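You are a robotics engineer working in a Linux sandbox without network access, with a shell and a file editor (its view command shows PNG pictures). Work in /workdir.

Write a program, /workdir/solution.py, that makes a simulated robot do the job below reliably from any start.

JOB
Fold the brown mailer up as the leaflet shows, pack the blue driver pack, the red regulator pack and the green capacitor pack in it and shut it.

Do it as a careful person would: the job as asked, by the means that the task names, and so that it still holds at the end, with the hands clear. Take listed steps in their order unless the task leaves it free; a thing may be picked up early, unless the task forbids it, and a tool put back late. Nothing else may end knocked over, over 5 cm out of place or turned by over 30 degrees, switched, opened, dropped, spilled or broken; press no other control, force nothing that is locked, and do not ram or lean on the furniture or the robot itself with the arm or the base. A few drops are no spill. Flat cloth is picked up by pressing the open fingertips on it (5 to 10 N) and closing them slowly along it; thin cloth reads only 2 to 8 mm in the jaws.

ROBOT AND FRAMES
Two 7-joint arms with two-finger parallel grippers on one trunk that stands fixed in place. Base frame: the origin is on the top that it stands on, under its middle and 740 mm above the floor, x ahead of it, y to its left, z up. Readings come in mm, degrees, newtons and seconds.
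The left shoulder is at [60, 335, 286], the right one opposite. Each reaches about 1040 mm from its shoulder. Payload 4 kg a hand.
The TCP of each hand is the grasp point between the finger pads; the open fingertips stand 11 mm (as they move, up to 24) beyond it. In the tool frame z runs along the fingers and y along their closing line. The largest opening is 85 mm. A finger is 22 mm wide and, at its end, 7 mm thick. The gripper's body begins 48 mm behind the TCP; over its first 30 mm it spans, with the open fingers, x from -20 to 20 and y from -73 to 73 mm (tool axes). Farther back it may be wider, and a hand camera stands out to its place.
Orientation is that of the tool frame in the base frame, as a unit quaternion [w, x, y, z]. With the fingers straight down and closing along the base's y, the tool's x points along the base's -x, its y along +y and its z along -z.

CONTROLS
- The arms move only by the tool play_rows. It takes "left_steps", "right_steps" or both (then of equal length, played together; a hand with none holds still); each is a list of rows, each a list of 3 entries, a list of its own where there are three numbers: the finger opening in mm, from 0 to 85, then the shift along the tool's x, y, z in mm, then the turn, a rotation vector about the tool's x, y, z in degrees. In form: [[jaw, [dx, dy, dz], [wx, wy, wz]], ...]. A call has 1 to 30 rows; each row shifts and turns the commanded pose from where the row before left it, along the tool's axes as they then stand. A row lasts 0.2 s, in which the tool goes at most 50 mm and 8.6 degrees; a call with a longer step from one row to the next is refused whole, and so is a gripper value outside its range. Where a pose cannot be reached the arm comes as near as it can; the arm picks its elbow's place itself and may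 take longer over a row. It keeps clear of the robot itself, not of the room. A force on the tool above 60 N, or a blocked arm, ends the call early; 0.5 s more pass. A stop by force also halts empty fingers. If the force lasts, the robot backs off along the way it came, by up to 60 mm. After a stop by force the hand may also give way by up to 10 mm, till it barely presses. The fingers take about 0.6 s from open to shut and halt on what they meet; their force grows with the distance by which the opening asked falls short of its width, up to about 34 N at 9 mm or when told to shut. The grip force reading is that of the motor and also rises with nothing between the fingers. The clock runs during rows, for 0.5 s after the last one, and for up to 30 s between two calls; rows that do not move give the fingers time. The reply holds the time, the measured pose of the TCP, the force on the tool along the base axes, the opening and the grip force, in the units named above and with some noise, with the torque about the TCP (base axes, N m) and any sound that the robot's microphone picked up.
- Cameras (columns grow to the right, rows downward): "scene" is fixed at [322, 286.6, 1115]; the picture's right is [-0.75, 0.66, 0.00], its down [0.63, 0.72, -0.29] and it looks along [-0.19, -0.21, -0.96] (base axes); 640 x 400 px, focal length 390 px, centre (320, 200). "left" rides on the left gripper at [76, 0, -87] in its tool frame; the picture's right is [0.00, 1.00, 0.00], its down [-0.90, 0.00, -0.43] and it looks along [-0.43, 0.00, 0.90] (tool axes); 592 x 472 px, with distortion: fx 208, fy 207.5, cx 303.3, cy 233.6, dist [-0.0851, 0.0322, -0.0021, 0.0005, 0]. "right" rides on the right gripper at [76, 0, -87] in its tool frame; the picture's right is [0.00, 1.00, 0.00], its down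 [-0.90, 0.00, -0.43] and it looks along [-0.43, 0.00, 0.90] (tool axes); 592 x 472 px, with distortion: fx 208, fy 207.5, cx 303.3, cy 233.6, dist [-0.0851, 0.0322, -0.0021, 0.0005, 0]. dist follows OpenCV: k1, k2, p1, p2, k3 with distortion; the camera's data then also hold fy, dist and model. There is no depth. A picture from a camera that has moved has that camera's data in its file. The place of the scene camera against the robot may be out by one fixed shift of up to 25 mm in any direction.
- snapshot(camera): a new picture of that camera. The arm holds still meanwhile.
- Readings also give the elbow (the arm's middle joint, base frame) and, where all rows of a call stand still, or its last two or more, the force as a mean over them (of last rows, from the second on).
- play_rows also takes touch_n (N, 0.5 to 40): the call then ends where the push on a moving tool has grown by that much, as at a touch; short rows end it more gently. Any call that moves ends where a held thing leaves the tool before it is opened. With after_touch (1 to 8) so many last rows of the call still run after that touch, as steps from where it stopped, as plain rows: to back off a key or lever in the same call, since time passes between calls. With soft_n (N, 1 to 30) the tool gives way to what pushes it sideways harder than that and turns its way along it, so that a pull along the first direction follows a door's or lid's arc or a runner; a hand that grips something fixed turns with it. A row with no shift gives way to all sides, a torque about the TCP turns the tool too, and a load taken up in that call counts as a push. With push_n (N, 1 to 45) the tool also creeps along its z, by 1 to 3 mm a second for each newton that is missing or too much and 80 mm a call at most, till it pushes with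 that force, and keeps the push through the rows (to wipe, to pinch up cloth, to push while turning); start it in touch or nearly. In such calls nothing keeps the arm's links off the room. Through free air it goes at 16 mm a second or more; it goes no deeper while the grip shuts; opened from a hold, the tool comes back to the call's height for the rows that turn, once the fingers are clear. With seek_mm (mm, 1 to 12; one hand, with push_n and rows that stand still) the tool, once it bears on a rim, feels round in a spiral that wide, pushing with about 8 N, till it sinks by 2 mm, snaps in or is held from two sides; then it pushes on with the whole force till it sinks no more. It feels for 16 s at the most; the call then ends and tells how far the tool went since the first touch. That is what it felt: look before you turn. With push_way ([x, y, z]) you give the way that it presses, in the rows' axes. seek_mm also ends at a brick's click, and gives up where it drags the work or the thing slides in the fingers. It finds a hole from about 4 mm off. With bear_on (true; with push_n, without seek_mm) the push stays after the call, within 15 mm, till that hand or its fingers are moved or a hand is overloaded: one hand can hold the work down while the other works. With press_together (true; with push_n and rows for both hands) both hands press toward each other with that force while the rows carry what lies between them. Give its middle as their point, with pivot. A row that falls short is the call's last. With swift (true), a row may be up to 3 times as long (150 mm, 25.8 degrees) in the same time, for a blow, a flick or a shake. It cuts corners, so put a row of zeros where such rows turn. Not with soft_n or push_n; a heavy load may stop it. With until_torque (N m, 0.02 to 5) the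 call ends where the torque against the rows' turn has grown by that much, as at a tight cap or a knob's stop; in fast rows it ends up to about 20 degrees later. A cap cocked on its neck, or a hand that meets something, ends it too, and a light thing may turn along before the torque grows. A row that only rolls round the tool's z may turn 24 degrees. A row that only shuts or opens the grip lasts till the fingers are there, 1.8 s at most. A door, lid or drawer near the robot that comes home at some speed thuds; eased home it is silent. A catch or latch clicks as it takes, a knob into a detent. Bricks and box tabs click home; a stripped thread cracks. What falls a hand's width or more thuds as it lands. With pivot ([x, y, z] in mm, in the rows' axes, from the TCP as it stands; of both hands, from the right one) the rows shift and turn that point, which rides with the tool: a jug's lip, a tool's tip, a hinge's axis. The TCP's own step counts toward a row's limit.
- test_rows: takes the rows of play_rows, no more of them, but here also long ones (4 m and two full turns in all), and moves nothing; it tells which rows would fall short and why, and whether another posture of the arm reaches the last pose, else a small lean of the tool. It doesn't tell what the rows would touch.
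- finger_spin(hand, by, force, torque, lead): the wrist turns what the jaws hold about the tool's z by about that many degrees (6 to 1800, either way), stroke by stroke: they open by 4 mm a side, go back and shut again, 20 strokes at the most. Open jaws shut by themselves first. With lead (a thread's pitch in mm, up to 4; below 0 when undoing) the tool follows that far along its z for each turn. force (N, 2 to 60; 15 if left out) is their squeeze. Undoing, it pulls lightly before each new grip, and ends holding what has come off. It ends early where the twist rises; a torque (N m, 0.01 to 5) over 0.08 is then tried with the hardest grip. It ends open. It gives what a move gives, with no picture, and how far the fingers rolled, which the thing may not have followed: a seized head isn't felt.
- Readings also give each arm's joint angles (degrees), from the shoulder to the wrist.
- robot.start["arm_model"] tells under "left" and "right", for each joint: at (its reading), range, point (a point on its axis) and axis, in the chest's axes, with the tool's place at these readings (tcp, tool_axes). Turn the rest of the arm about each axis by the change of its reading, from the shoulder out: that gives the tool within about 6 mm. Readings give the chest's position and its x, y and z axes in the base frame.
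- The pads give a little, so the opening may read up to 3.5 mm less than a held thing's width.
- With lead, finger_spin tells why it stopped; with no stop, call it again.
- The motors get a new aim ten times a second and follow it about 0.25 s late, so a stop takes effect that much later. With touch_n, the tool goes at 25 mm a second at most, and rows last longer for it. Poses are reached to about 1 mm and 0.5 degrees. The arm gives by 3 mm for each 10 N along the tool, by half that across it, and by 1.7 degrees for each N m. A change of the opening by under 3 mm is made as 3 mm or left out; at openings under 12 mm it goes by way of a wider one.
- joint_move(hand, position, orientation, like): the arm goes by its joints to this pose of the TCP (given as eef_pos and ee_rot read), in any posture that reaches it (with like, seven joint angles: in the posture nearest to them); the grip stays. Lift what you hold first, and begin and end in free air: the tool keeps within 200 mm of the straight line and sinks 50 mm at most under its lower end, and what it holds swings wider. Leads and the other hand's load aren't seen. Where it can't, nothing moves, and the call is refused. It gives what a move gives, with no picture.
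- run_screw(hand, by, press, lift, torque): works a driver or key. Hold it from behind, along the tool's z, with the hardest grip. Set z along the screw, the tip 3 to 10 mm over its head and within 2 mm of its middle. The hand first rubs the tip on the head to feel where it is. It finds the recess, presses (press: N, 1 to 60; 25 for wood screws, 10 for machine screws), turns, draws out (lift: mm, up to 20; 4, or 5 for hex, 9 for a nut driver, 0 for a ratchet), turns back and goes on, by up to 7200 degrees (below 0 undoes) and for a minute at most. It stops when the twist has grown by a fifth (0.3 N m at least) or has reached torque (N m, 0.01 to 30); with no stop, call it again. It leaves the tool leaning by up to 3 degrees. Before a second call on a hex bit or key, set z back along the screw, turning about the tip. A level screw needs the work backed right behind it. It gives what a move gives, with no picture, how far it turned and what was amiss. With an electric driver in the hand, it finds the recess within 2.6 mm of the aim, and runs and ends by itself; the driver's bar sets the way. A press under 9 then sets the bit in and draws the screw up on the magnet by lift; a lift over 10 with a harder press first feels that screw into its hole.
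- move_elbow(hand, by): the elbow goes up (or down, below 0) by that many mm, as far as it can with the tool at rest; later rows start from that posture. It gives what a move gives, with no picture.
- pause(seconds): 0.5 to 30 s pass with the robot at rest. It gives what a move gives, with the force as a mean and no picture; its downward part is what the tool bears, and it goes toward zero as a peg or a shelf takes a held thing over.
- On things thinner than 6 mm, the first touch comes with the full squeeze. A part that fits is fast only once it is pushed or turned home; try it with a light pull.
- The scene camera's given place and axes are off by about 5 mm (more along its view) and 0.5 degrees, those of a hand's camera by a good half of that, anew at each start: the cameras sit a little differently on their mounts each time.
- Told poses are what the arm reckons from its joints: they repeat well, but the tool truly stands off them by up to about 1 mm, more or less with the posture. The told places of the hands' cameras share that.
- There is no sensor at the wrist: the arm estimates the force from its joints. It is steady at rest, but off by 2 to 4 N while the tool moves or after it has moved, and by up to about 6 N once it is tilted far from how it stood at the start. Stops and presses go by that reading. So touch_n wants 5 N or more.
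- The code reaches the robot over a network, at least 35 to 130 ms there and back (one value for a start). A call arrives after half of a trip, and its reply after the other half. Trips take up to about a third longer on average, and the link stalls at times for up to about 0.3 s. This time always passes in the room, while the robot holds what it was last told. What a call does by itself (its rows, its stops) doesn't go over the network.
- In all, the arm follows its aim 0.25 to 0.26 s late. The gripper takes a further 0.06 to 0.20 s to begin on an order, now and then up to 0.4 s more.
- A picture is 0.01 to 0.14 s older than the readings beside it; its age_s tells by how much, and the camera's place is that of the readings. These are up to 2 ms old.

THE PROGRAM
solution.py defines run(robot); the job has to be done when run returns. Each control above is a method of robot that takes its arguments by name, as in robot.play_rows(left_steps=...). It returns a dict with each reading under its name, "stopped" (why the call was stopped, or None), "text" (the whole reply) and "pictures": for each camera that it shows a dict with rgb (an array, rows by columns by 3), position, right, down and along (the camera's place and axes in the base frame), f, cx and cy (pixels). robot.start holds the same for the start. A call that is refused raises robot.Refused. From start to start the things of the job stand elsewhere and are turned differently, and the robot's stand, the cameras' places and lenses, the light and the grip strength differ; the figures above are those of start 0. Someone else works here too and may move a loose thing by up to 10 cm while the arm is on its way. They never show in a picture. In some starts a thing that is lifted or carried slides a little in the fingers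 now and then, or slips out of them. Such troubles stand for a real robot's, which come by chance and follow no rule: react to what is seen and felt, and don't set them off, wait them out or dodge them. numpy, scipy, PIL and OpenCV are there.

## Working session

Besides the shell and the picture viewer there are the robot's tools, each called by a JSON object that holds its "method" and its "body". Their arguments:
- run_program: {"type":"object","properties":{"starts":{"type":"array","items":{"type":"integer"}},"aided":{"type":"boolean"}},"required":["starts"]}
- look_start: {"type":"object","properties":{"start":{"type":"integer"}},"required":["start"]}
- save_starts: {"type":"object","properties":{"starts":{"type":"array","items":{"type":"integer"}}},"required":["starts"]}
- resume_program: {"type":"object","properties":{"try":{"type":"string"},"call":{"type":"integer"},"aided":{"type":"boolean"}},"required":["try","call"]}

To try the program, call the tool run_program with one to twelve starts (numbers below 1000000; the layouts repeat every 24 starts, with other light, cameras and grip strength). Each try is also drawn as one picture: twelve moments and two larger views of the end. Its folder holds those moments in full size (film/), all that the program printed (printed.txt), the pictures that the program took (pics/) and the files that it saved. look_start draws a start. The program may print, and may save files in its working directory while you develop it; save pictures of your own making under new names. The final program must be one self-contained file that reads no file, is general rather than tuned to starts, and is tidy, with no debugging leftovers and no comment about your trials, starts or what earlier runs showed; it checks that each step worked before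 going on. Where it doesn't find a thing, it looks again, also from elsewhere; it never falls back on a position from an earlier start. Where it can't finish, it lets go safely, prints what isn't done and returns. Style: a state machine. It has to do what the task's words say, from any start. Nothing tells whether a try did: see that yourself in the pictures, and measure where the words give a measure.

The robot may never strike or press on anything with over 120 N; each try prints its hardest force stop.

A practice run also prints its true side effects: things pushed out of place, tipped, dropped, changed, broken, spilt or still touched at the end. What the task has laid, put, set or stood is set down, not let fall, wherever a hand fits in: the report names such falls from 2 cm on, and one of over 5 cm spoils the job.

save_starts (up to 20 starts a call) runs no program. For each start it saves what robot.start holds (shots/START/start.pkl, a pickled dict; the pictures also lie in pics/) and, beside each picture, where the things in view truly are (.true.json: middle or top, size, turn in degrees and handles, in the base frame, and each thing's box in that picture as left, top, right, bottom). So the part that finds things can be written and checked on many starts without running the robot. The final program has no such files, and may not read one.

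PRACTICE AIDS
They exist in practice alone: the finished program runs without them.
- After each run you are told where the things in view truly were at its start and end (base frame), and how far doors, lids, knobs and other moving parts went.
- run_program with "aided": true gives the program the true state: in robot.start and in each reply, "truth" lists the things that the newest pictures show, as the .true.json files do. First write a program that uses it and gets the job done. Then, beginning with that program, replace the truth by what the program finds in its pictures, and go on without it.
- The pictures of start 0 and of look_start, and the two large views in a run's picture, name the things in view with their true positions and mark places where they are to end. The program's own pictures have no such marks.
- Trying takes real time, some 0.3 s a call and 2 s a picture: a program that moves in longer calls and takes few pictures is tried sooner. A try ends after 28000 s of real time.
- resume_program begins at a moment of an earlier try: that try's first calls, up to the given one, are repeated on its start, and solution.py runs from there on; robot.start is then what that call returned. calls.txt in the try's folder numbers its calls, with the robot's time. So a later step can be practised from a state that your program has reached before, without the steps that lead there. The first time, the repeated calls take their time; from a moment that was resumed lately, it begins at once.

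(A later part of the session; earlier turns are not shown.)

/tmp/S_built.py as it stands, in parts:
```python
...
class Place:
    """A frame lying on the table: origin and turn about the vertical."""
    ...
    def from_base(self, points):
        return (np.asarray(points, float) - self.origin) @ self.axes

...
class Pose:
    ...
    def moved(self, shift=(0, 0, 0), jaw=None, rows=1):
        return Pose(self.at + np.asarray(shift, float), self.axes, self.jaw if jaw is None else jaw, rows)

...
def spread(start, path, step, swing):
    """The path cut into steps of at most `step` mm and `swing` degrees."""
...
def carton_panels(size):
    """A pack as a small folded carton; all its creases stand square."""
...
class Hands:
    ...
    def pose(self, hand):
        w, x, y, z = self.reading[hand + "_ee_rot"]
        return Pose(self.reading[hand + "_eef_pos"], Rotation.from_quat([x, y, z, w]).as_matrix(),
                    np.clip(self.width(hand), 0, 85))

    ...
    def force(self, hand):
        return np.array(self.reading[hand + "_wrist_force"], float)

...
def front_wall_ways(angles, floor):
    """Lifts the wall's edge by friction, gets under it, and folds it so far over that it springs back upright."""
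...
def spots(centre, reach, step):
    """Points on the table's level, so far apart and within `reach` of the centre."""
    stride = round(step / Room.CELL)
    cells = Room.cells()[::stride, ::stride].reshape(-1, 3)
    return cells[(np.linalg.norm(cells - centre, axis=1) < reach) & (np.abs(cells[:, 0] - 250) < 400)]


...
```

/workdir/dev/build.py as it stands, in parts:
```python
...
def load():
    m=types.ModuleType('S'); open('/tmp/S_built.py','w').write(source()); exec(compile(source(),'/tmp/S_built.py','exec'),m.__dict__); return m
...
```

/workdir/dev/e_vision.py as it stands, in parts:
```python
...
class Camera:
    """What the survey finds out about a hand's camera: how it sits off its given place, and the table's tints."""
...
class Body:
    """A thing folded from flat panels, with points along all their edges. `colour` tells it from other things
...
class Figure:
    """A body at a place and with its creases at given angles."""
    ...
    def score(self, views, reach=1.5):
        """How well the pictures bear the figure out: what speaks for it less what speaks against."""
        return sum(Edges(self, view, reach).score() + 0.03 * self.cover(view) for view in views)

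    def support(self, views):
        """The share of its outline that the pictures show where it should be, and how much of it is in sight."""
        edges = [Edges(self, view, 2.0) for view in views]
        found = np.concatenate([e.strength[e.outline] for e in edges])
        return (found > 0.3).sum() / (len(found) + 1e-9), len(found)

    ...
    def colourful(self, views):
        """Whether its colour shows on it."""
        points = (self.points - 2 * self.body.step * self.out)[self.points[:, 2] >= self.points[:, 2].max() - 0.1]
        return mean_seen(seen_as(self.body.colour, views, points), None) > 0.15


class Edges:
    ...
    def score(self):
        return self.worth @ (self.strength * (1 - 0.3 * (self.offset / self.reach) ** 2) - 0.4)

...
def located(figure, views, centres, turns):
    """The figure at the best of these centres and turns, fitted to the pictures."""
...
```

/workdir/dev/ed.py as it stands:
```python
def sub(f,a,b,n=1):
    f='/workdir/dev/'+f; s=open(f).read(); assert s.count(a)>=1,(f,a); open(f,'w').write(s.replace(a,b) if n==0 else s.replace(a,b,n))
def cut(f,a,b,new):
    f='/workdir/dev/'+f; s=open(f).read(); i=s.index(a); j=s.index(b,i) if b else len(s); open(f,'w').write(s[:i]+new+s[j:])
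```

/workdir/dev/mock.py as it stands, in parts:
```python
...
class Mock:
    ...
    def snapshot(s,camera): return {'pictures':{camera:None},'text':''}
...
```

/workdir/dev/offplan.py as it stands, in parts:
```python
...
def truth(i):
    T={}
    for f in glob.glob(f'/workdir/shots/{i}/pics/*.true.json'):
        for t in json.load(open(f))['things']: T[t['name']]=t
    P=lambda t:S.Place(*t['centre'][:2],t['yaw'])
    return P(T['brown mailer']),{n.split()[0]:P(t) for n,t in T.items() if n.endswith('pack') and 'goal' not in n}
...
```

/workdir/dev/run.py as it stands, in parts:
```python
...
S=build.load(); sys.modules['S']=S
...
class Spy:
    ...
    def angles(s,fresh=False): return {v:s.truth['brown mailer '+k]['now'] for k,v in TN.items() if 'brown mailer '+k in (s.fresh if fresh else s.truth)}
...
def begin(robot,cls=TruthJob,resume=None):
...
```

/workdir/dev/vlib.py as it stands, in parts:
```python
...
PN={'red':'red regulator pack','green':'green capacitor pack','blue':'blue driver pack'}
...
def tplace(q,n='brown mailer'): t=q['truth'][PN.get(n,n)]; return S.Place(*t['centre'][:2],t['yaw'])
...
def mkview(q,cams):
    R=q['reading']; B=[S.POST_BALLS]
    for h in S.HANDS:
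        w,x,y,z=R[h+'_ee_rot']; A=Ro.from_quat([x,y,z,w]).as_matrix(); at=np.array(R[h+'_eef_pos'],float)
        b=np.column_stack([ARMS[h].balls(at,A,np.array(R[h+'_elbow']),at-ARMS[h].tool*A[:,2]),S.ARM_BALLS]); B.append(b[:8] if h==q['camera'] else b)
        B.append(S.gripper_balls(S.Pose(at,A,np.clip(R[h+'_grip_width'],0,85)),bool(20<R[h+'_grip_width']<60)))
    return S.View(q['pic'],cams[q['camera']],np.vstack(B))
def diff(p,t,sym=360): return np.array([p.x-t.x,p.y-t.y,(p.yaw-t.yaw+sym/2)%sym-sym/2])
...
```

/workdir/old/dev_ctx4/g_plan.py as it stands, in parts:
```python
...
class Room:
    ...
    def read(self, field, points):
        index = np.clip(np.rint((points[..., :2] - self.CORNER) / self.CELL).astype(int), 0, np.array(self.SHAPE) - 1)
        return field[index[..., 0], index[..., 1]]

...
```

```bash
cd /workdir && awk '$2>160 && $2<285' runs/056_start170/calls.txt | awk '{printf "%s:%s:%s  ",$1,$2,substr($4,1,4)}'; echo; awk '$2>517 && $2<620' runs/056_start170/calls.txt | awk '{printf "%s:%s:%s  ",$1,$2,substr($4,1,4)}'; echo; cat > tmp/q.py <<'E'
import pickle,numpy as np,glob
for f in sorted(glob.glob('runs/056_start170/pic_*')):
    t=float(f.split('_')[-2])
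    if 160<t<620:
        p=pickle.load(open(f,'rb'))
        if p['tag']!='see': continue
        m=p['truth']['brown mailer']; R=p['reading']
        print(t,p['camera'],m['centre'],m['yaw'],np.round(p['belief'][0],1),*[(R[h+'_eef_pos'],R[h+'_wrist_force']) for h in('left','right')])
E
dev/py tmp/q.py
```

```text
75:163.6:play  76:166.4:play  77:168.4:play  78:172.8:join  79:172.9:test  80:174.6:play  81:174.7:snap  82:176.6:play  83:180.2:play  84:186.6:join  85:186.7:test  86:188.3:play  87:188.4:snap  88:190.3:play  89:194.0:play  90:199.0:play  91:202.2:play  92:204.8:play  93:206.6:join  94:217.4:join  95:217.5:test  96:219.5:play  97:219.7:snap  98:221.8:play  99:224.6:play  100:229.1:join  101:229.2:test  102:231.4:play  103:231.5:snap  104:233.6:play  105:240.2:play  106:246.8:play  107:253.5:play  108:256.1:play  109:258.9:play  110:264.1:join  111:266.9:play  112:270.5:join  113:273.1:join  114:275.1:play  115:275.3:snap  116:277.3:play  117:277.4:snap  118:281.6:join  119:283.7:join  120:283.8:snap  121:283.9:snap  
205:517.6:join  206:517.8:snap  207:517.9:snap  208:523.9:join  209:524.1:test  210:524.2:snap  211:526.3:play  212:529.9:play  213:531.9:join  214:532.0:test  215:532.1:snap  216:534.8:play  217:538.4:play  218:539.7:play  219:542.3:play  220:544.8:play  221:547.1:join  222:557.6:join  223:557.8:test  224:559.6:play  225:559.7:snap  226:561.8:play  227:564.6:play  228:568.8:join  229:569.0:test  230:570.8:play  231:571.0:snap  232:573.0:play  233:579.7:play  234:586.4:play  235:593.0:play  236:596.4:play  237:598.4:play  238:603.6:join  239:606.4:play  240:610.1:join  241:611.8:join  242:613.6:play  243:613.7:snap  244:615.6:play  245:615.7:snap  
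174.6 left [151.0, -6.0, 2.0] -104.0 [151.5  -6.4 255.7] ([326.4, 121.1, 329.8], [-0.5, 2.0, -1.0]) ([-0.6, -520.9, 330.6], [1.7, 0.2, -1.2])
188.3 right [151.0, -6.0, 2.0] -104.0 [150.7  -6.3 255.7] ([308.6, 77.6, 25.5], [-0.3, 5.6, 5.1]) ([386.4, -195.2, 329.9], [1.4, -0.8, -1.2])
219.5 left [302.0, -94.0, 2.0] -139.0 [311.5 -86.4 218.2] ([361.4, -101.0, 329.4], [-0.8, 0.5, -1.4]) ([399.9, -430.0, 370.2], [1.7, 2.1, -1.1])
231.4 right [302.0, -95.0, 2.0] -139.0 [302.4 -94.6 221.4] ([351.9, -106.7, 28.5], [-5.3, 8.4, 24.1]) ([188.0, -3.2, 330.2], [1.5, 1.3, -0.8])
297.5 left [305.0, -97.0, 2.0] -137.0 [304.3 -97.4 222.6] ([524.0, -82.4, 329.5], [-1.7, 2.2, -0.5]) ([400.3, -430.1, 369.6], [1.8, 2.2, -1.4])
305.8 right [305.0, -97.0, 2.0] -137.0 [304.6 -96.5 222.6] ([485.9, -108.9, 24.0], [1.3, 3.1, 3.2]) ([398.7, -383.6, 329.8], [0.9, 0.7, -1.7])
331.4 left [316.0, -100.0, 2.0] -136.0 [324.3 -97.4 222.6] ([375.0, -107.7, 330.0], [-3.1, 1.0, -0.9]) ([400.4, -430.1, 369.7], [1.1, 1.0, -1.5])
342.8 right [316.0, -100.0, 2.0] -136.0 [ 315.9 -100.1  223.8] ([366.0, -110.1, 28.7], [-5.9, 10.2, 26.0]) ([198.3, -13.4, 330.0], [0.6, 0.9, -2.4])
408.9 left [319.0, -102.0, 2.0] -135.0 [ 319.  -102.9  225.1] ([538.3, -78.7, 329.7], [-3.0, 0.1, -1.5]) ([400.2, -429.1, 369.7], [-0.4, 1.5, -0.6])
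416.6 right [319.0, -102.0, 2.0] -135.0 [ 319.  -102.   225.1] ([501.5, -107.0, 23.8], [2.3, 2.1, 2.4]) ([298.8, -317.0, 330.3], [1.1, 0.4, -1.3])
446.1 right [324.0, -137.0, 2.0] -129.0 [ 319.  -142.9  232.6] ([399.8, 429.6, 369.6], [-1.3, 0.8, -1.7]) ([341.3, -190.0, 330.4], [1.3, 1.0, -0.7])
459.9 left [324.0, -137.0, 2.0] -129.0 [ 323.9 -136.2  231.5] ([226.0, -27.3, 329.9], [-1.2, 1.5, -1.0]) ([345.9, -183.8, 27.7], [-2.5, 1.1, 33.8])
523.9 left [326.0, -138.0, 2.0] -129.0 [ 325.3 -138.2  230.6] ([371.4, 66.7, 329.8], [-0.5, -1.0, -2.5]) ([381.0, -301.5, 367.6], [0.1, 3.4, -1.2])
531.9 right [326.0, -138.0, 2.0] -129.0 [ 324.8 -138.   230.6] ([374.9, 32.0, 23.9], [-1.7, 6.6, 4.9]) ([325.5, -353.9, 329.9], [1.3, 2.1, -1.5])
559.6 left [340.0, -145.0, 2.0] -136.0 [ 345.3 -138.2  223.1] ([396.2, -148.4, 329.8], [-0.8, 4.1, -2.2]) ([400.3, -429.3, 369.9], [1.4, 1.6, -1.3])
570.8 right [341.0, -146.0, 2.0] -136.0 [ 340.  -145.3  224.4] ([391.6, -154.3, 28.7], [-7.8, 10.2, 24.7]) ([221.1, -59.2, 330.7], [1.2, 0.1, -1.5])
```

```bash
cd /workdir && cat > solution.py <<'E'
import sys; sys.path.insert(0,'/workdir/dev')
from run import *
def run(robot):
    job,state,spy=begin(robot,resume='056_start170')
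    h=job.hands; h.aim={k:h.pose(k) for k in S.HANDS}; h.aim['right'].jaw=0
    job.place=S.Place(302.4,-94.6,221.4)
    way=S.front_wall_ways({'front':0},-1.5)[9]
    path=job.place.poses(way.work)
    poses=S.spread(h.aim['right'],path,15,8)
    n=0
    for i in range(0,42,2):
        h.go('right',poses[i:i+2]); q=h.aim['right']; p=h.pose('right'); f=job.place
        m=spy.truth['brown mailer']
        print(i,f.from_base(q.at).round(1).tolist(),f.from_base(p.at).round(1).tolist(),h.force('right')@f.axes,h.force('left')@f.axes,m['centre'][:2],m['yaw'],spy.angles()['front'])
        if i in(10,16,22): spy.snapshot(camera='right')
E
```

```text
(no output)
```

{"method": "resume_program", "body": {"try": "056_start170", "call": 104, "aided": true}}

```text
start 170: the program ran to its end; ended at 256 s after 24 calls; force stops 0; side effects: spares box is still touched; picture: runs/058_start170/film.png
truly, at the start (base frame, mm): brown mailer middle [151.0, -6.0, 2.0], turned -104.0 degrees; blue driver pack middle [55.0, 206.0, 11.0], turned 1.0 degrees; brown mailer inside top [155.0, -7.0, 3.0], turned -104.0 degrees; red regulator pack middle [180.0, -416.0, 11.0], turned 180.0 degrees; green capacitor pack middle [214.0, 363.0, 11.0], turned 48.0 degrees; leaflet middle [428.0, 330.0, 133.0], turned -85.0 degrees; brown mailer tuck flap middle [414.0, -73.0, 2.0], turned to -0.0 degrees (shut 90.0, open 0.0); brown mailer lid middle [329.0, -51.0, 2.0], turned to -0.0 degrees (shut 90.0, open 0.0); brown mailer right lid wing middle [302.0, -160.0, 2.0], turned to 0.0 degrees (shut 90.0, open 0.0); brown mailer left lid wing middle [357.0, 57.0, 2.0], turned to 0.0 degrees (shut 90.0, open 0.0); brown mailer back wall middle [241.0, -29.0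, 2.0], turned to -0.0 degrees (shut 90.0, open 0.0); brown mailer right back ear middle [210.0, -146.0, 2.0], turned to 0.0 degrees (shut 90.0, open 0.0); brown mailer left back ear middle [270.0, 89.0, 2.0], turned to 0.0 degrees (shut 90.0, open 0.0); brown mailer left inner wall middle [202.0, 193.0, 2.0], turned to 0.0 degrees (shut 90.0, open 0.0); brown mailer left wall top middle [193.0, 157.0, 2.0], turned to 0.0 degrees (shut 90.0, open 0.0)
truly, at the end (base frame, mm): brown mailer middle [306.0, -100.0, 2.0], turned -137.0 degrees; brown mailer inside top [309.0, -103.0, 3.0], turned -137.0 degrees; red regulator pack middle [180.0, -416.0, 11.0], turned 180.0 degrees; green capacitor pack middle [197.0, 462.0, 11.0], turned 60.0 degrees; brown mailer front wall middle [243.0, -33.0, 2.0], turned to -0.0 degrees (shut 90.0, open 0.0); brown mailer back wall middle [370.0, -168.0, 2.0], turned to 0.0 degrees (shut 90.0, open 0.0); brown mailer left back ear middle [457.0, -84.0, 2.0], turned to 0.2 degrees (shut 90.0, open 0.0); brown mailer left outer wall middle [403.0, -10.0, 2.0], turned to 0.1 degrees (shut 90.0, open 0.0); brown mailer right front ear middle [156.0, -116.0, 2.0], turned to 0.1 degrees (shut 90.0, open 0.0); brown mailer lid middle [432.0, -234.0, 2.0], turned to -0.0 degrees (shut 90.0, open 0.0); brown mailer left wall top middle [430.0, 15.0, 2.0], turned to -0.0 degrees (shut 90.0, open 0.0); brown mailer left front ear middle [333.0, 49.0, 2.0], turned to 0.0 degrees (shut 90.0, open 0.0); brown mailer right back ear middle [280.0, -249.0, 2.0], turned to 0.2 degrees (shut 90.0, open 0.0); brown mailer left lid wing middle [514.0, -158.0, 2.0], turned to 0.0 degrees (shut 90.0, open 0.0); brown mailer right outer wall middle [210.0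, -190.0, 2.0], turned to 0.1 degrees (shut 90.0, open 0.0); brown mailer left inner wall middle [456.0, 40.0, 2.0], turned to -0.0 degrees (shut 90.0, open 0.0)
truly, parts that move: brown mailer tuck flap turns from 90 (shut) to 0 (open) degrees: -0 at the start, -0 to -0 on the way, 0 at the end; brown mailer lid turns from 90 (shut) to 0 (open) degrees: -0 at the start, -0.1 to -0 on the way, -0 at the end; brown mailer right lid wing turns from 90 (shut) to 0 (open) degrees: 0 at the start, 0 to 0 on the way, 0 at the end; brown mailer left lid wing turns from 90 (shut) to 0 (open) degrees: 0 at the start, 0 to 0 on the way, 0 at the end; brown mailer back wall turns from 90 (shut) to 0 (open) degrees: -0 at the start, -0 to 0.1 on the way, 0 at the end; brown mailer right back ear turns from 90 (shut) to 0 (open) degrees: 0 at the start, 0 to 0.2 on the way, 0.2 at the end; brown mailer left back ear turns from 90 (shut) to 0 (open) degrees: 0 at the start, 0 to 0.2 on the way, 0.2 at the end; brown mailer left inner wall turns from 90 (shut) to 0 (open) degrees: 0 at the start, 0 to 0 on the way, -0 at the end
0 [25.0, -144.0, 40.5] [24.8, -143.7, 40.1] [-1. -0. -0.] [-2. -9. 24.] [302.0, -95.0] -139.0 0.0
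2 [25.0, -144.0, 27.3] [24.5, -144.0, 27.0] [-2. -0.  0.] [ -2. -10.  24.] [302.0, -95.0] -139.0 0.0
4 [25.0, -144.0, 22.5] [24.1, -144.0, 24.0] [-0.  1.  6.] [-2. -9. 24.] [302.0, -95.0] -139.0 0.0
6 [25.0, -133.3, 22.5] [23.9, -136.5, 24.0] [-1. -7.  4.] [ -1. -10.  24.] [303.0, -95.0] -138.0 -0.0
8 [25.0, -128.0, 22.5] [24.9, -132.5, 24.1] [  0. -10.   3.] [ 2. -4. 20.] [305.0, -98.0] -138.0 -0.0
10 [25.0, -128.0, 22.5] [24.9, -132.3, 24.1] [  0. -10.   3.] [ 2. -5. 21.] [305.0, -98.0] -138.0 -0.0
12 [25.0, -127.9, 29.1] [25.5, -130.9, 27.9] [ 1. -8. -2.] [ 0. -4. 20.] [306.0, -99.0] -137.0 3.2
14 [25.0, -125.0, 43.9] [25.7, -123.9, 42.8] [-1.  1. -1.] [ 1. -3. 17.] [306.0, -100.0] -137.0 -0.0
16 [25.0, -117.8, 58.4] [24.9, -118.4, 57.9] [-1. -0. -1.] [-0. -4. 19.] [306.0, -100.0] -137.0 -0.0
18 [25.0, -112.1, 65.5] [24.2, -112.9, 65.3] [-1.  0. -1.] [-0. -4. 19.] [306.0, -100.0] -137.0 -0.0
20 [25.0, -112.1, 65.5] [24.3, -112.9, 65.1] [-1.  0. -1.] [-0. -4. 19.] [306.0, -100.0] -137.0 -0.0
22 [25.0, -112.1, 65.5] [24.3, -112.9, 65.2] [-1.  0. -1.] [ 0. -4. 19.] [306.0, -100.0] -137.0 -0.0
24 [25.0, -112.1, 65.5] [24.3, -112.9, 65.1] [-1.  0. -1.] [-0. -4. 19.] [306.0, -100.0] -137.0 -0.0
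26 [25.0, -112.1, 65.5] [24.3, -112.9, 65.2] [-1.  0. -1.] [-0. -4. 19.] [306.0, -100.0] -137.0 -0.0
28 [25.0, -112.1, 65.5] [24.3, -112.9, 65.2] [-1.  0. -1.] [-0. -4. 19.] [306.0, -100.0] -137.0 -0.0
30 [25.0, -119.9, 73.2] [24.3, -119.8, 73.2] [-2.  1. -1.] [ 0. -4. 19.] [306.0, -100.0] -137.0 -0.0
32 [25.0, -136.8, 70.0] [24.6, -136.9, 69.2] [-1. -0.  0.] [-0. -4. 19.] [306.0, -100.0] -137.0 -0.0
34 [25.0, -155.0, 48.1] [24.4, -154.2, 48.8] [-1. -1.  0.] [-0. -4. 19.] [306.0, -100.0] -137.0 -0.0
36 [25.0, -159.1, 26.1] [24.8, -159.6, 26.2] [-2. -1.  3.] [-0. -3. 19.] [306.0, -100.0] -137.0 -0.0
38 [25.0, -141.1, 26.1] [25.2, -141.3, 26.4] [-1. -3.  2.] [-0. -4. 19.] [306.0, -100.0] -137.0 -0.0
40 [25.0, -128.5, 35.0] [25.1, -128.8, 34.2] [-1. -0. -1.] [-0. -4. 19.] [306.0, -100.0] -137.0 -0.0
```

```bash
cd /workdir
cat > solution.py <<'E'
import sys; sys.path.insert(0,'/workdir/dev')
from run import *
def run(robot):
    job,state,spy=begin(robot,resume='056_start170')
    h=job.hands; h.aim={k:h.pose(k) for k in S.HANDS}; h.aim['right'].jaw=0
    job.place=f=S.Place(302.4,-94.6,221.4)
    way=S.front_wall_ways({'front':0},-1.5)[9]
    hold=f.poses([way.holds[0][-1].moved((0,-3,-2),rows=3)])
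    h.aim['left']=h.pose('left').moved(jaw=0)
    print(f.from_base(h.pose('left').at),way.holds[0][-1].at)
    h.go('left',hold); print(h.force('left')@f.axes,f.from_base(h.pose('left').at))
    path=job.place.poses(way.work)
    poses=S.spread(h.aim['right'],path,15,8)
    n=0
    for i in range(0,22,2):
        h.go('right',poses[i:i+2]); q=h.aim['right']; p=h.pose('right')
        m=spy.truth['brown mailer']
        if i>2: print(i,f.from_base(q.at).round(1).tolist(),f.from_base(p.at).round(1).tolist(),h.force('right')@f.axes,h.force('left')@f.axes,m['centre'][:2],m['yaw'],spy.angles()['front'])
E
```

```text
(no output)
```

{"method": "resume_program", "body": {"try": "056_start170", "call": 104, "aided": true}}

```text
start 170: the program ran to its end; ended at 246 s after 12 calls; force stops 0; side effects: spares box is still touched; spares box front is still touched; picture: runs/059_start170/film.png
truly, at the start (base frame, mm): brown mailer middle [151.0, -6.0, 2.0], turned -104.0 degrees; blue driver pack middle [55.0, 206.0, 11.0], turned 1.0 degrees; brown mailer inside top [155.0, -7.0, 3.0], turned -104.0 degrees; red regulator pack middle [180.0, -416.0, 11.0], turned 180.0 degrees; green capacitor pack middle [214.0, 363.0, 11.0], turned 48.0 degrees; leaflet middle [428.0, 330.0, 133.0], turned -85.0 degrees; brown mailer tuck flap middle [414.0, -73.0, 2.0], turned to -0.0 degrees (shut 90.0, open 0.0); brown mailer lid middle [329.0, -51.0, 2.0], turned to -0.0 degrees (shut 90.0, open 0.0); brown mailer right lid wing middle [302.0, -160.0, 2.0], turned to 0.0 degrees (shut 90.0, open 0.0); brown mailer left lid wing middle [357.0, 57.0, 2.0], turned to 0.0 degrees (shut 90.0, open 0.0); brown mailer back wall middle [241.0, -29.0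, 2.0], turned to -0.0 degrees (shut 90.0, open 0.0); brown mailer right back ear middle [210.0, -146.0, 2.0], turned to 0.0 degrees (shut 90.0, open 0.0); brown mailer left back ear middle [270.0, 89.0, 2.0], turned to 0.0 degrees (shut 90.0, open 0.0); brown mailer left inner wall middle [202.0, 193.0, 2.0], turned to 0.0 degrees (shut 90.0, open 0.0); brown mailer left wall top middle [193.0, 157.0, 2.0], turned to 0.0 degrees (shut 90.0, open 0.0)
truly, at the end (base frame, mm): brown mailer middle [305.0, -98.0, 2.0], turned -138.0 degrees; brown mailer inside top [308.0, -101.0, 3.0], turned -138.0 degrees; red regulator pack middle [180.0, -416.0, 11.0], turned 180.0 degrees; green capacitor pack middle [197.0, 462.0, 11.0], turned 60.0 degrees; brown mailer front wall middle [248.0, -36.0, 23.0], turned to 39.2 degrees (shut 90.0, open 0.0); brown mailer back wall middle [368.0, -167.0, 2.0], turned to 0.1 degrees (shut 90.0, open 0.0); brown mailer left back ear middle [456.0, -84.0, 2.0], turned to 0.3 degrees (shut 90.0, open 0.0); brown mailer left outer wall middle [403.0, -9.0, 2.0], turned to 0.9 degrees (shut 90.0, open 0.0); brown mailer right front ear middle [159.0, -118.0, 22.0], turned to 0.2 degrees (shut 90.0, open 0.0); brown mailer lid middle [429.0, -234.0, 2.0], turned to -0.1 degrees (shut 90.0, open 0.0); brown mailer left wall top middle [430.0, 16.0, 3.0], turned to -0.1 degrees (shut 90.0, open 0.0); brown mailer left front ear middle [338.0, 46.0, 22.0], turned to 0.0 degrees (shut 90.0, open 0.0); brown mailer right back ear middle [277.0, -247.0, 2.0], turned to 0.3 degrees (shut 90.0, open 0.0); brown mailer left lid wing middle [512.0, -158.0, 2.0], turned to 0.0 degrees (shut 90.0, open 0.0); brown mailer right outer wall middle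 [208.0, -187.0, 2.0], turned to 0.3 degrees (shut 90.0, open 0.0); brown mailer left inner wall middle [457.0, 40.0, 3.0], turned to -0.1 degrees (shut 90.0, open 0.0)
truly, parts that move: brown mailer tuck flap turns from 90 (shut) to 0 (open) degrees: -0 at the start, -0 to -0 on the way, -0 at the end; brown mailer lid turns from 90 (shut) to 0 (open) degrees: -0 at the start, -0.2 to -0 on the way, -0.1 at the end; brown mailer right lid wing turns from 90 (shut) to 0 (open) degrees: 0 at the start, 0 to 0 on the way, 0 at the end; brown mailer left lid wing turns from 90 (shut) to 0 (open) degrees: 0 at the start, 0 to 0 on the way, 0 at the end; brown mailer back wall turns from 90 (shut) to 0 (open) degrees: -0 at the start, -0 to 0.1 on the way, 0.1 at the end; brown mailer right back ear turns from 90 (shut) to 0 (open) degrees: 0 at the start, 0 to 0.3 on the way, 0.3 at the end; brown mailer left back ear turns from 90 (shut) to 0 (open) degrees: 0 at the start, 0 to 0.3 on the way, 0.3 at the end; brown mailer left inner wall turns from 90 (shut) to 0 (open) degrees: 0 at the start, -0.1 to 0 on the way, -0.1 at the end
[-29.  42.  29.] [-30.  42.  15.]
[ -1. -15.  50.] [-29.  42.  28.]
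4 [25.0, -144.0, 22.5] [24.9, -144.2, 24.0] [-1.  1.  6.] [ -1. -15.  51.] [302.0, -95.0] -139.0 0.0
6 [25.0, -133.3, 22.5] [24.5, -136.8, 23.9] [-1. -7.  4.] [ -1. -15.  51.] [302.0, -95.0] -139.0 -0.0
8 [25.0, -128.0, 22.5] [25.3, -133.4, 24.1] [  0. -13.   4.] [ -1. -12.  48.] [304.0, -97.0] -138.0 -0.0
10 [25.0, -128.0, 22.5] [25.2, -133.3, 24.1] [  0. -12.   4.] [ -1. -12.  48.] [305.0, -97.0] -138.0 -0.0
12 [25.0, -127.9, 29.1] [25.3, -132.7, 28.2] [ -0. -11.  -2.] [ -1. -11.  48.] [305.0, -97.0] -138.0 3.7
14 [25.0, -125.0, 43.9] [26.0, -130.0, 42.4] [  0. -11.  -3.] [ -1. -11.  48.] [305.0, -98.0] -138.0 15.8
16 [25.0, -117.8, 58.4] [25.8, -122.9, 59.1] [  1. -11.   1.] [ -1. -11.  48.] [305.0, -98.0] -138.0 30.8
18 [25.0, -112.1, 65.5] [25.7, -117.3, 67.0] [  2. -12.   3.] [ -1. -10.  47.] [305.0, -98.0] -138.0 39.1
20 [25.0, -112.1, 65.5] [25.7, -117.2, 67.1] [  2. -12.   3.] [ -1. -10.  47.] [305.0, -98.0] -138.0 39.2
```

```bash
cd /workdir && python3 - <<'E'
s=open('solution.py').read()
s=s.replace("moved((0,-3,-2),rows=3)","moved((0,-8,-2),rows=4)").replace("h.aim['left']=h.pose('left').moved(jaw=0)","h.aim['left']=f.poses([way.holds[0][-1]])[0]")
open('solution.py','w').write(s)
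E
```

```text
(no output)
```

{"method": "resume_program", "body": {"try": "056_start170", "call": 104, "aided": true}}

```text
start 170: the program ran to its end; ended at 246 s after 12 calls; force stops 0; side effects: spares box is still touched; spares box front is still touched; picture: runs/060_start170/film.png
truly, at the start (base frame, mm): brown mailer middle [151.0, -6.0, 2.0], turned -104.0 degrees; blue driver pack middle [55.0, 206.0, 11.0], turned 1.0 degrees; brown mailer inside top [155.0, -7.0, 3.0], turned -104.0 degrees; red regulator pack middle [180.0, -416.0, 11.0], turned 180.0 degrees; green capacitor pack middle [214.0, 363.0, 11.0], turned 48.0 degrees; leaflet middle [428.0, 330.0, 133.0], turned -85.0 degrees; brown mailer tuck flap middle [414.0, -73.0, 2.0], turned to -0.0 degrees (shut 90.0, open 0.0); brown mailer lid middle [329.0, -51.0, 2.0], turned to -0.0 degrees (shut 90.0, open 0.0); brown mailer right lid wing middle [302.0, -160.0, 2.0], turned to 0.0 degrees (shut 90.0, open 0.0); brown mailer left lid wing middle [357.0, 57.0, 2.0], turned to 0.0 degrees (shut 90.0, open 0.0); brown mailer back wall middle [241.0, -29.0, 2.0], turned to -0.0 degrees (shut 90.0, open 0.0); brown mailer right back ear middle [210.0, -146.0, 2.0], turned to 0.0 degrees (shut 90.0, open 0.0); brown mailer left back ear middle [270.0, 89.0, 2.0], turned to 0.0 degrees (shut 90.0, open 0.0); brown mailer left inner wall middle [202.0, 193.0, 2.0], turned to 0.0 degrees (shut 90.0, open 0.0); brown mailer left wall top middle [193.0, 157.0, 2.0], turned to 0.0 degrees (shut 90.0, open 0.0)
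truly, at the end (base frame, mm): brown mailer middle [305.0, -97.0, 2.0], turned -137.0 degrees; brown mailer inside top [308.0, -100.0, 3.0], turned -137.0 degrees; red regulator pack middle [180.0, -416.0, 11.0], turned 180.0 degrees; green capacitor pack middle [197.0, 462.0, 11.0], turned 60.0 degrees; brown mailer front wall middle [248.0, -35.0, 23.0], turned to 39.5 degrees (shut 90.0, open 0.0); brown mailer back wall middle [368.0, -166.0, 2.0], turned to 0.1 degrees (shut 90.0, open 0.0); brown mailer left back ear middle [456.0, -82.0, 2.0], turned to 0.2 degrees (shut 90.0, open 0.0); brown mailer left outer wall middle [402.0, -8.0, 2.0], turned to 0.2 degrees (shut 90.0, open 0.0); brown mailer right front ear middle [159.0, -118.0, 22.0], turned to 0.3 degrees (shut 90.0, open 0.0); brown mailer left wall top middle [429.0, 17.0, 2.0], turned to 0.0 degrees (shut 90.0, open 0.0); brown mailer lid middle [429.0, -233.0, 2.0], turned to -0.1 degrees (shut 90.0, open 0.0); brown mailer left front ear middle [338.0, 46.0, 22.0], turned to 0.0 degrees (shut 90.0, open 0.0); brown mailer right back ear middle [277.0, -247.0, 2.0], turned to 0.4 degrees (shut 90.0, open 0.0); brown mailer right outer wall middle [208.0, -187.0, 2.0], turned to 0.4 degrees (shut 90.0, open 0.0); brown mailer left lid wing middle [512.0, -157.0, 2.0], turned to 0.0 degrees (shut 90.0, open 0.0); brown mailer left inner wall middle [456.0, 41.0, 2.0], turned to -0.0 degrees (shut 90.0, open 0.0)
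truly, parts that move: brown mailer tuck flap turns from 90 (shut) to 0 (open) degrees: -0 at the start, -0 to -0 on the way, -0 at the end; brown mailer lid turns from 90 (shut) to 0 (open) degrees: -0 at the start, -0.1 to -0 on the way, -0.1 at the end; brown mailer right lid wing turns from 90 (shut) to 0 (open) degrees: 0 at the start, 0 to 0 on the way, 0 at the end; brown mailer left lid wing turns from 90 (shut) to 0 (open) degrees: 0 at the start, 0 to 0 on the way, 0 at the end; brown mailer back wall turns from 90 (shut) to 0 (open) degrees: -0 at the start, -0 to 0.1 on the way, 0.1 at the end; brown mailer right back ear turns from 90 (shut) to 0 (open) degrees: 0 at the start, 0 to 0.4 on the way, 0.4 at the end; brown mailer left back ear turns from 90 (shut) to 0 (open) degrees: 0 at the start, 0 to 0.2 on the way, 0.2 at the end; brown mailer left inner wall turns from 90 (shut) to 0 (open) degrees: 0 at the start, 0 to 0 on the way, -0 at the end
[-29.  42.  29.] [-30.  42.  15.]
[-0.  2. 24.] [-29.  41.  29.]
4 [25.0, -144.0, 22.5] [24.9, -144.0, 23.9] [0. 1. 6.] [-0.  2. 24.] [302.0, -95.0] -139.0 0.0
6 [25.0, -133.3, 22.5] [24.4, -137.1, 24.2] [ -0. -10.   5.] [-0.  2. 24.] [302.0, -95.0] -139.0 -0.0
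8 [25.0, -128.0, 22.5] [25.2, -133.4, 24.1] [  1. -11.   4.] [-1.  2. 23.] [305.0, -97.0] -138.0 0.0
10 [25.0, -128.0, 22.5] [25.2, -133.4, 24.0] [  1. -11.   4.] [-0.  2. 23.] [305.0, -97.0] -138.0 0.0
12 [25.0, -127.9, 29.1] [25.2, -133.0, 28.2] [  0. -10.  -0.] [-0.  2. 23.] [305.0, -97.0] -138.0 3.6
14 [25.0, -125.0, 43.9] [25.7, -130.1, 43.0] [  0. -11.  -4.] [-0.  2. 23.] [305.0, -97.0] -138.0 16.4
16 [25.0, -117.8, 58.4] [25.8, -123.1, 58.9] [  2. -12.   1.] [-0.  3. 22.] [305.0, -97.0] -137.0 31.2
18 [25.0, -112.1, 65.5] [25.6, -117.8, 66.9] [  3. -12.   4.] [-0.  3. 22.] [305.0, -97.0] -137.0 39.5
20 [25.0, -112.1, 65.5] [25.6, -117.8, 66.9] [  2. -12.   3.] [-0.  3. 22.] [305.0, -97.0] -137.0 39.5
```

```bash
cd /workdir && for d in runs/050_* runs/055_* runs/056_*; do grep -h "!!" $d/log.txt | grep -v "is folded" | sort | uniq -c | sed "s|^|${d#runs/} |" | cut -c1-150; done; echo; grep -h "stopped" runs/05[056]_*/log.txt | sed -E 's/stopped [0-9]+: //; s/row [0-9]+//; s/(left|right) hand//' | cut -c1-110 | sort | uniq -c; echo; grep -h "packed" runs/05[056]_*/log.txt | grep -v folded | awk '{$1="";print}' | tr -d '[].' | awk '{print $1,$3,$4,$5,$6}' | sort | awk '{printf "%s | ",$0}'
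```

```text
050_start122       1 !! Trouble with clearing the work place: stopped in row 4 (left hand): the arm was blocked (arm near the robot's body); the comma
050_start122       1 !! Trouble with clearing the work place: the fingers do not have the green pack
050_start122       1 !! Trouble with the front wall: stopped in row 2 (left hand): the arm was blocked (arm near the other arm); the commanded pose is
050_start123       1 !! Not done: shutting the lid
050_start123       3 !! Trouble with the back wall: it found no way there; nothing moved
050_start123       1 !! Trouble with the back wall: the joints of the left arm do not allow the move
050_start125       7 !! Trouble with the ears: the mailer is not to be seen
050_start126       1 !! Not done: shutting the lid
050_start127       4 !! Trouble with the ears: the fingers did not get the card
050_start127       3 !! Trouble with the ears: the mailer is not where it was
050_start129       1 !! Not done: shutting the lid
050_start130       1 !! Trouble with packing: the green pack is not where it was
050_start130       6 !! Trouble with packing: the right arm fell short
050_start136       1 !! Trouble with packing: the fingers do not have the blue pack
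050_start136       5 !! Trouble with shutting the lid: no place was found where the arms can do this
050_start136       1 !! Trouble with shutting the lid: stopped in row 20 (right hand): the force on the tool passed its limit at 73 N (the readings ar
050_start142       1 !! Trouble with finding the things: the blue pack is not to be seen
055_start144       1 !! Trouble with finding the things: the blue pack is not to be seen
055_start144       1 !! Trouble with the side walls: stopped in row 4 (left hand): the held thing left the tool; the commanded pose is now the measure
055_start144       5 !! Trouble with the side walls: the mailer is not to be seen
055_start145       3 !! Trouble with packing: the fingers do not have the red pack
055_start145       3 !! Trouble with shutting the lid: the flap did not go in behind the front wall
055_start145       1 !! Trouble with the lid wings: the joints of the left arm do not allow the move
055_start147       1 !! Trouble with the back wall: it found no way there; nothing moved
055_start148       1 !! Trouble with packing: the left arm fell short
055_start149       1 !! Trouble with packing: it found no way there; nothing moved
055_start149       1 !! Trouble with packing: the blue pack is not to be seen
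055_start149       4 !! Trouble with packing: the fingers do not have the blue pack
055_start149       1 !! Trouble with the side walls: the right arm fell short
055_start166       1 !! Trouble with packing: the fingers do not have the blue pack
055_start166       1 !! Trouble with packing: the pack did not get down to its place
055_start166       1 !! Trouble with shutting the lid: no place was found where the arms can do this
055_start166       1 !! Trouble with shutting the lid: the flap did not go in behind the front wall
055_start166       3 !! Trouble with the lid wings: stopped in row 10 (left hand): the arm was blocked; the commanded pose is now the measured one
056_start169       1 !! Trouble with the front wall: the fingers do not have the red pack
056_start169       6 !! Trouble with the front wall: the red pack is not to be seen
056_start190       1 !! Trouble with finding the things: the blue pack is not to be seen

      1    stopped in  (): the arm was blocked (arm near the other arm); the commanded pose is now the measured one
      1    stopped in  (): the arm was blocked (arm near the robot's body); the commanded pose is now the measured one
      3    stopped in  (): the arm was blocked (forearm on something outside); the commanded pose is now the measured 
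      3    stopped in  (): the arm was blocked; the commanded pose is now the measured one
     69    stopped in  (): the force on the tool changed by as much as was asked; the commanded pose now lies on the r
      1    stopped in  (): the force on the tool passed its limit at 73 N (the readings are from after the stop); the 
     68    stopped in  (): the held thing left the tool; the commanded pose is now the measured one
      1 !! Trouble with clearing the work place: stopped in  (): the arm was blocked (arm near the robot's body); the 
      1 !! Trouble with shutting the lid: stopped in  (): the force on the tool passed its limit at 73 N (the readings
      1 !! Trouble with the front wall: stopped in  (): the arm was blocked (arm near the other arm); the commanded po
      3 !! Trouble with the lid wings: stopped in  (): the arm was blocked; the commanded pose is now the measured one
      1 !! Trouble with the side walls: stopped in  (): the held thing left the tool; the commanded pose is now the me

blue -0 -6 36 y-179 | blue -0 -7 36 y-0 | blue -0 -7 36 y0 | blue -0 -7 36 y180 | blue -0 -9 36 y179 | blue -1 -7 36 y180 | blue -1 -8 36 y180 | blue -1 -9 36 y-0 | blue -2 -7 36 y0 | blue -2 -8 36 y-1 | blue -3 -8 36 y-1 | blue -3 -9 36 y180 | blue 0 -9 36 y-0 | blue 1 -6 36 y-1 | blue 3 -8 36 y0 | blue 3 -8 36 y180 | blue 3 -9 36 y-1 | blue 4 -9 36 y-0 | blue 715 46 20 y139 | green 24 6 14 y91 | green 25 8 14 y91 | green 25 9 14 y90 | green 26 11 14 y-90 | green 26 6 14 y-90 | green 26 7 14 y90 | green 27 10 14 y-89 | green 27 10 14 y90 | green 27 10 14 y90 | green 27 8 14 y90 | green 27 8 14 y91 | green 28 10 14 y-90 | green 28 11 14 y-91 | green 28 11 14 y90 | green 28 2 14 y-90 | green 28 9 14 y-89 | green 28 9 14 y89 | green 29 10 14 y-91 | green 29 12 14 y-90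 | red -31 10 14 y-89 | red -31 11 14 y90 | red -31 11 14 y91 | red -31 5 14 y91 | red -31 9 14 y-90 | red -31 9 14 y-90 | red -31 9 14 y-90 | red -31 9 14 y-90 | red -32 10 14 y-89 | red -32 10 14 y90 | red -32 10 14 y91 | red -32 13 14 y90 | red -32 9 14 y-88 | red -32 9 14 y90 | red -33 10 14 y-89 | red -33 10 14 y90 | red -33 4 14 y91 | red -33 8 14 y-90 | red -33 8 14 y-90 | red -34 10 14 y-90 | red -34 10 14 y90 | 
```

```bash
cd /workdir && cat dev/ed.py dev/vlib.py | head -60; sed -n 1,200p dev/c_model.py | grep -n "def carton_panels" -A 14; grep -n "PACKS =" dev/c_model.py; grep -n "pack_figure\|CARTONS" dev/*.py | cut -c1-140; grep -n "pick\|!!" runs/055_start149/log.txt | cut -c1-140 | head -20
```

```text
def sub(f,a,b,n=1):
    f='/workdir/dev/'+f; s=open(f).read(); assert s.count(a)>=1,(f,a); open(f,'w').write(s.replace(a,b) if n==0 else s.replace(a,b,n))
def cut(f,a,b,new):
    f='/workdir/dev/'+f; s=open(f).read(); i=s.index(a); j=s.index(b,i) if b else len(s); open(f,'w').write(s[:i]+new+s[j:])
# offline helpers for the vision (dev only)
import os,sys; os.environ['OMP_NUM_THREADS']=os.environ['OPENBLAS_NUM_THREADS']='1'
from sheet import *
import build,time
from scipy.spatial.transform import Rotation as Ro
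cv2.setNumThreads(1)
S=build.load(); sys.modules['S']=S
np.set_printoptions(precision=1,suppress=True,linewidth=200)
PN={'red':'red regulator pack','green':'green capacitor pack','blue':'blue driver pack'}
TN={'front wall':'front','back wall':'back','lid':'lid','tuck flap':'flap'}
for w,s in(('left',-1),('right',1)):
    for a,b in(('front ear','front ear'),('back ear','back ear'),('outer wall','outer'),('wall top','top'),('inner wall','inner'),('lid wing','wing')): TN[w+' '+a]=(b,s)
def short(k): return {'front':'F','back':'B','lid':'L','flap':'T'}[k] if isinstance(k,str) else ''.join(w[0] for w in k[0].split())+'+-'[k[1]<0]
def tplace(q,n='brown mailer'): t=q['truth'][PN.get(n,n)]; return S.Place(*t['centre'][:2],t['yaw'])
def tangles(q): return {v:q['truth'].get('brown mailer '+k,{'now':0})['now'] for k,v in TN.items()}
ST=pickle.load(open('/workdir/shots/0/start.pkl','rb')); ARMS={h:S.Arm(h,ST) for h in S.HANDS}
def mkview(q,cams):
    R=q['reading']; B=[S.POST_BALLS]
    for h in S.HANDS:
        w,x,y,z=R[h+'_ee_rot']; A=Ro.from_quat([x,y,z,w]).as_matrix(); at=np.array(R[h+'_eef_pos'],float)
        b=np.column_stack([ARMS[h].balls(at,A,np.array(R[h+'_elbow']),at-ARMS[h].tool*A[:,2]),S.ARM_BALLS]); B.append(b[:8] if h==q['camera'] else b)
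        B.append(S.gripper_balls(S.Pose(at,A,np.clip(R[h+'_grip_width'],0,85)),bool(20<R[h+'_grip_width']<60)))
    return S.View(q['pic'],cams[q['camera']],np.vstack(B))
def diff(p,t,sym=360): return np.array([p.x-t.x,p.y-t.y,(p.yaw-t.yaw+sym/2)%sym-sym/2])
def draw(fig,v,scale=3,half=110,reach=2):
    e=S.Edges(fig,v,reach); im=v.images['rgb'].copy(); im[~v.clear]*=0.5; im=cv2.resize(np.uint8(im),None,fx=scale,fy=scale,interpolation=cv2.INTER_CUBIC)
    for p,s,o in zip(v.project(fig.points[e.index]+e.rim),e.strength,e.outline):
        cv2.circle(im,tuple(np.int32((p+.5)*scale)),1,((0,255,0) if o else (0,255,255)) if s>0.3 else ((255,0,0) if o else (255,0,255)),-1)
    u,w=np.int32(np.clip(v.project(fig.points).mean(0),half,(592-half,472-half))*scale); h=half*scale
    return im[w-h:w+h,u-h:u+h]
import glob
def bench(run,t):
    fs=glob.glob('/workdir/runs/%s/state_*.pkl'%run); f=min(fs,key=lambda f:abs(float(f.split('_')[-1][:-4])-t))
    d=pickle.load(open(f,'rb'))[0]; j=S.Job.__new__(S.Job); j.__dict__.update(d)
    if 'room' not in d: j.room=pickle.load(open('/workdir/runs/%s/room.pkl'%run,'rb'))
    return j
82:def carton_panels(size):
83-    """A pack as a small folded carton; all its creases stand square."""
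84-    x, y, high = (size - CARD) * (0.5, 0.5, 1)
85-    panels = {"bottom": (None, (0, 0), (0, 1), mirrored([(x, -y), (x, y)]))}
86-    for s in (1, -1):
87-        panels["side", s] = ("bottom", (0, s * y), (0, s), mirrored([(x, s * y), (x, s * (y + high))]))
88-        panels["end", s] = ("bottom", (s * x, 0), (s, 0), [(s * x, -y), (s * (x + high), -y), (s * (x + high), y), (s * x, y)])
89-    panels["top"] = (("side", 1), (0, y + high), (0, 1), mirrored([(x, y + high), (x, 3 * y + high)]))
90-    return panels
79:PACKS = {"red": vec(75, 46, 22), "green": vec(70, 36, 22), "blue": vec(100, 40, 22)}
dev/e_vision.py:303:CARTONS = {name: Body(carton_panels(size), "pack", name, [(12 * cos(a), 12 * sin(a), size[2]) for a in range(0, 360, 90)
dev/e_vision.py:307:def pack_figure(name, place):
dev/e_vision.py:308:    return Figure(CARTONS[name], place, dict.fromkeys(CARTONS[name].panels, 90.0))
dev/h_job.py:193:        figure = fitted(pack_figure(name, known), views, {}, reaches=(4, 3, 2), place_doubt=2.0)
dev/i_steps.py:66:        self.room = Room.mapped(views, [blank, *[pack_figure(*pack) for pack in self.loose.items()]])
dev/troom.py:7:    F=[S.Figure(S.MAILER,tplace(P[-1]),{})]+[S.pack_figure(n,tplace(P[-1],n)) for n in PN]
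dev/tsingle.py:16:            n=q['tag'][1]; v=mkview(q,cams); T=tplace(q,n); b.loose={n:S.Place(T.x+1.5,T.y-1.5,T.yaw+1)}; t=time.time(); o
dev/tsurvey.py:14:        t1=time.time(); g=S.located(S.pack_figure(n,S.Place(0,0,0)),V,cells,range(0,180,12))
22:!! Trouble with the side walls: the right arm fell short
31:   pick 589 red right tilt 0 skew 0 (-2.4 +1.0 +0.6) > (-2.5 -1.0 +0.7) w45.9
37:   pick 628 green right tilt 0 skew 0 (+0.9 -2.1 +0.2) > (-0.4 -1.0 -0.2) w35.4
45:   pick 663 blue right tilt -20 skew 0 (-0.9 -1.4 +1.7) > (-0.9 -1.4 +1.7) w85.3
46:!! Trouble with packing: it found no way there; nothing moved
51:   pick 704 blue right tilt -20 skew 0 (+47.3 -51.5 -9.4) > (+47.8 -49.6 -10.3) w0.0
52:!! Trouble with packing: the fingers do not have the blue pack
56:   pick 756 blue right tilt 55 skew -38 (+5.0 +3.2 +37.8) > (+7.9 +2.1 +37.8) w21.8
57:!! Trouble with packing: the fingers do not have the blue pack
61:!! Trouble with packing: the blue pack is not to be seen
65:   pick 869 blue right tilt 33 skew -38 (+2.6 -12.7 +38.0) > (-4.1 +1.7 +38.3) w21.8
66:!! Trouble with packing: the fingers do not have the blue pack
71:   pick 919 blue right tilt 33 skew 0 (-1.4 -1.0 +0.6) > (-1.4 -1.0 +0.6) w21.8
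72:!! Trouble with packing: the fingers do not have the blue pack
```

```bash
cd /workdir && cat > tmp/e1.py <<'E'
import sys; sys.path.insert(0,'dev')
from ed import *
cut('e_vision.py','CARTONS = {',None,'''STANCES = {"flat": [0, 1, 2], "on edge": [0, 2, 1], "on end": [1, 2, 0]}
CARTONS = {(name, stance): Body(carton_panels(size[order]), "pack", name,
                                [(0.27 * size[order[1]] * y, 0.27 * size[order[1]] * x, size[order[2]]) for x, y in product((1, -1), (1, -1))], 4)
           for name, size in PACKS.items() for stance, order in STANCES.items()}


def pack_figure(name, place, stance="flat"):
    return Figure(CARTONS[name, stance], place, dict.fromkeys(CARTONS[name, stance].panels, 90.0))
''')
sub('e_vision.py','''[(0.27 * size[order[1]] * y, 0.27 * size[order[1]] * x, size[order[2]]) for x, y in product((1, -1), (1, -1))], 4)''','''[(12 * cos(a), 12 * sin(a), 22) for a in range(0, 360, 90)], 4)''')
E
python3 tmp/e1.py; cat > dev/tstance.py <<'E'
from vlib import *
def test(run,name,t0,t1,off=(25,-20)):
    P=[pickle.load(open(f,'rb')) for f in sorted(glob.glob('/workdir/runs/%s/pic_*'%run)) if t0<=float(f.split('_')[-2])<=t1]
    cams={}
    for h,(m,tb) in P[-1]['cams'].items(): c=S.Camera(); c.mount,c.table=m,tb; cams[h]=c
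    V=[mkview(q,cams) for q in P]; T=tplace(P[-1],name); tr=P[-1]['truth'][PN[name]]; out=[]
    for st in S.STANCES:
        f=S.located(S.pack_figure(name,T,st),V,S.spots(T.origin+(*off,0),200,10),range(0,180,12))
        out.append('%s sc%.0f sup%.2f/%d c%d %s'%(st,f.score(V,2.0),*f.support(V),f.colourful(V),np.round(diff(f.place,T,180))))
    print(run,name,len(V),'z',tr['centre'][2],'|',' | '.join(out))
if __name__=='__main__':
  test('056_start169','red',124,127); test('056_start169','red',131,133); test('056_start169','red',185,187); test('056_start169','red',137,178)
  for r,n in(('056_start169','green'),('056_start169','blue')): test(r,n,124,127); test(r,n,137,178)
  fs=[float(f.split('_')[-2]) for f in sorted(glob.glob('/workdir/runs/055_start149/pic_*'))]; print([t for t in fs if 700<t<930])
E
dev/py dev/tstance.py
```

```text
056_start169 red 2 z 38.0 | flat sc-1 sup0.00/0 c0 [205. -88. -49.] | on edge sc-1 sup0.00/0 c0 [205. -98. -13.] | on end sc-1 sup0.00/0 c0 [205. -88. -25.]
056_start169 red 2 z 38.0 | flat sc-18 sup0.43/190 c1 [ -3. -13.  88.] | on edge sc-6 sup0.48/155 c1 [-12. -28.  83.] | on end sc71 sup0.89/152 c1 [  0.  -0. -89.]
056_start169 red 2 z 38.0 | flat sc18 sup0.55/83 c1 [ 10. -50. -71.] | on edge sc24 sup0.63/65 c1 [  1. -21. -79.] | on end sc65 sup0.99/79 c1 [ 1.  0. 89.]
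056_start169 red 16 z 38.0 | flat sc-28 sup0.51/980 c0 [ -7. -13. -89.] | on edge sc227 sup0.75/965 c1 [ -2. -12.  86.] | on end sc493 sup0.93/1018 c1 [ 0.  1. 89.]
056_start169 green 2 z 11.0 | flat sc47 sup1.00/73 c1 [-0.  1.  2.] | on edge sc21 sup0.60/85 c1 [-0. -1. 15.] | on end sc50 sup0.93/94 c1 [ -7. -22. -85.]
056_start169 green 16 z 11.0 | flat sc643 sup0.95/1140 c1 [-1.  1.  0.] | on edge sc302 sup0.76/951 c1 [  1.  -1. -14.] | on end sc233 sup0.68/985 c1 [  3. -18.  -1.]
056_start169 blue 2 z 11.0 | flat sc-0 sup0.00/0 c0 [-118. -141.  -25.] | on edge sc-1 sup0.00/0 c0 [-118. -141.   -1.] | on end sc0 sup0.00/0 c0 [ -98. -131.   11.]
056_start169 blue 16 z 11.0 | flat sc690 sup0.97/945 c1 [-1.  1.  1.] | on edge sc515 sup0.84/906 c1 [ 1. -7.  1.] | on end sc17 sup0.44/979 c1 [30. -5.  4.]
[700.2, 713.2, 715.1, 731.2, 731.2, 752.4, 767.6, 769.3, 781.4, 781.4, 788.3, 788.3, 795.9, 798.2, 800.5, 802.9, 805.7, 808.0, 810.3, 812.6, 814.9, 817.1, 819.4, 821.5, 827.8, 830.0, 832.3, 834.4, 841.0, 841.0, 854.2, 854.2, 865.6, 880.3, 882.0, 894.1, 894.1, 915.4]
```

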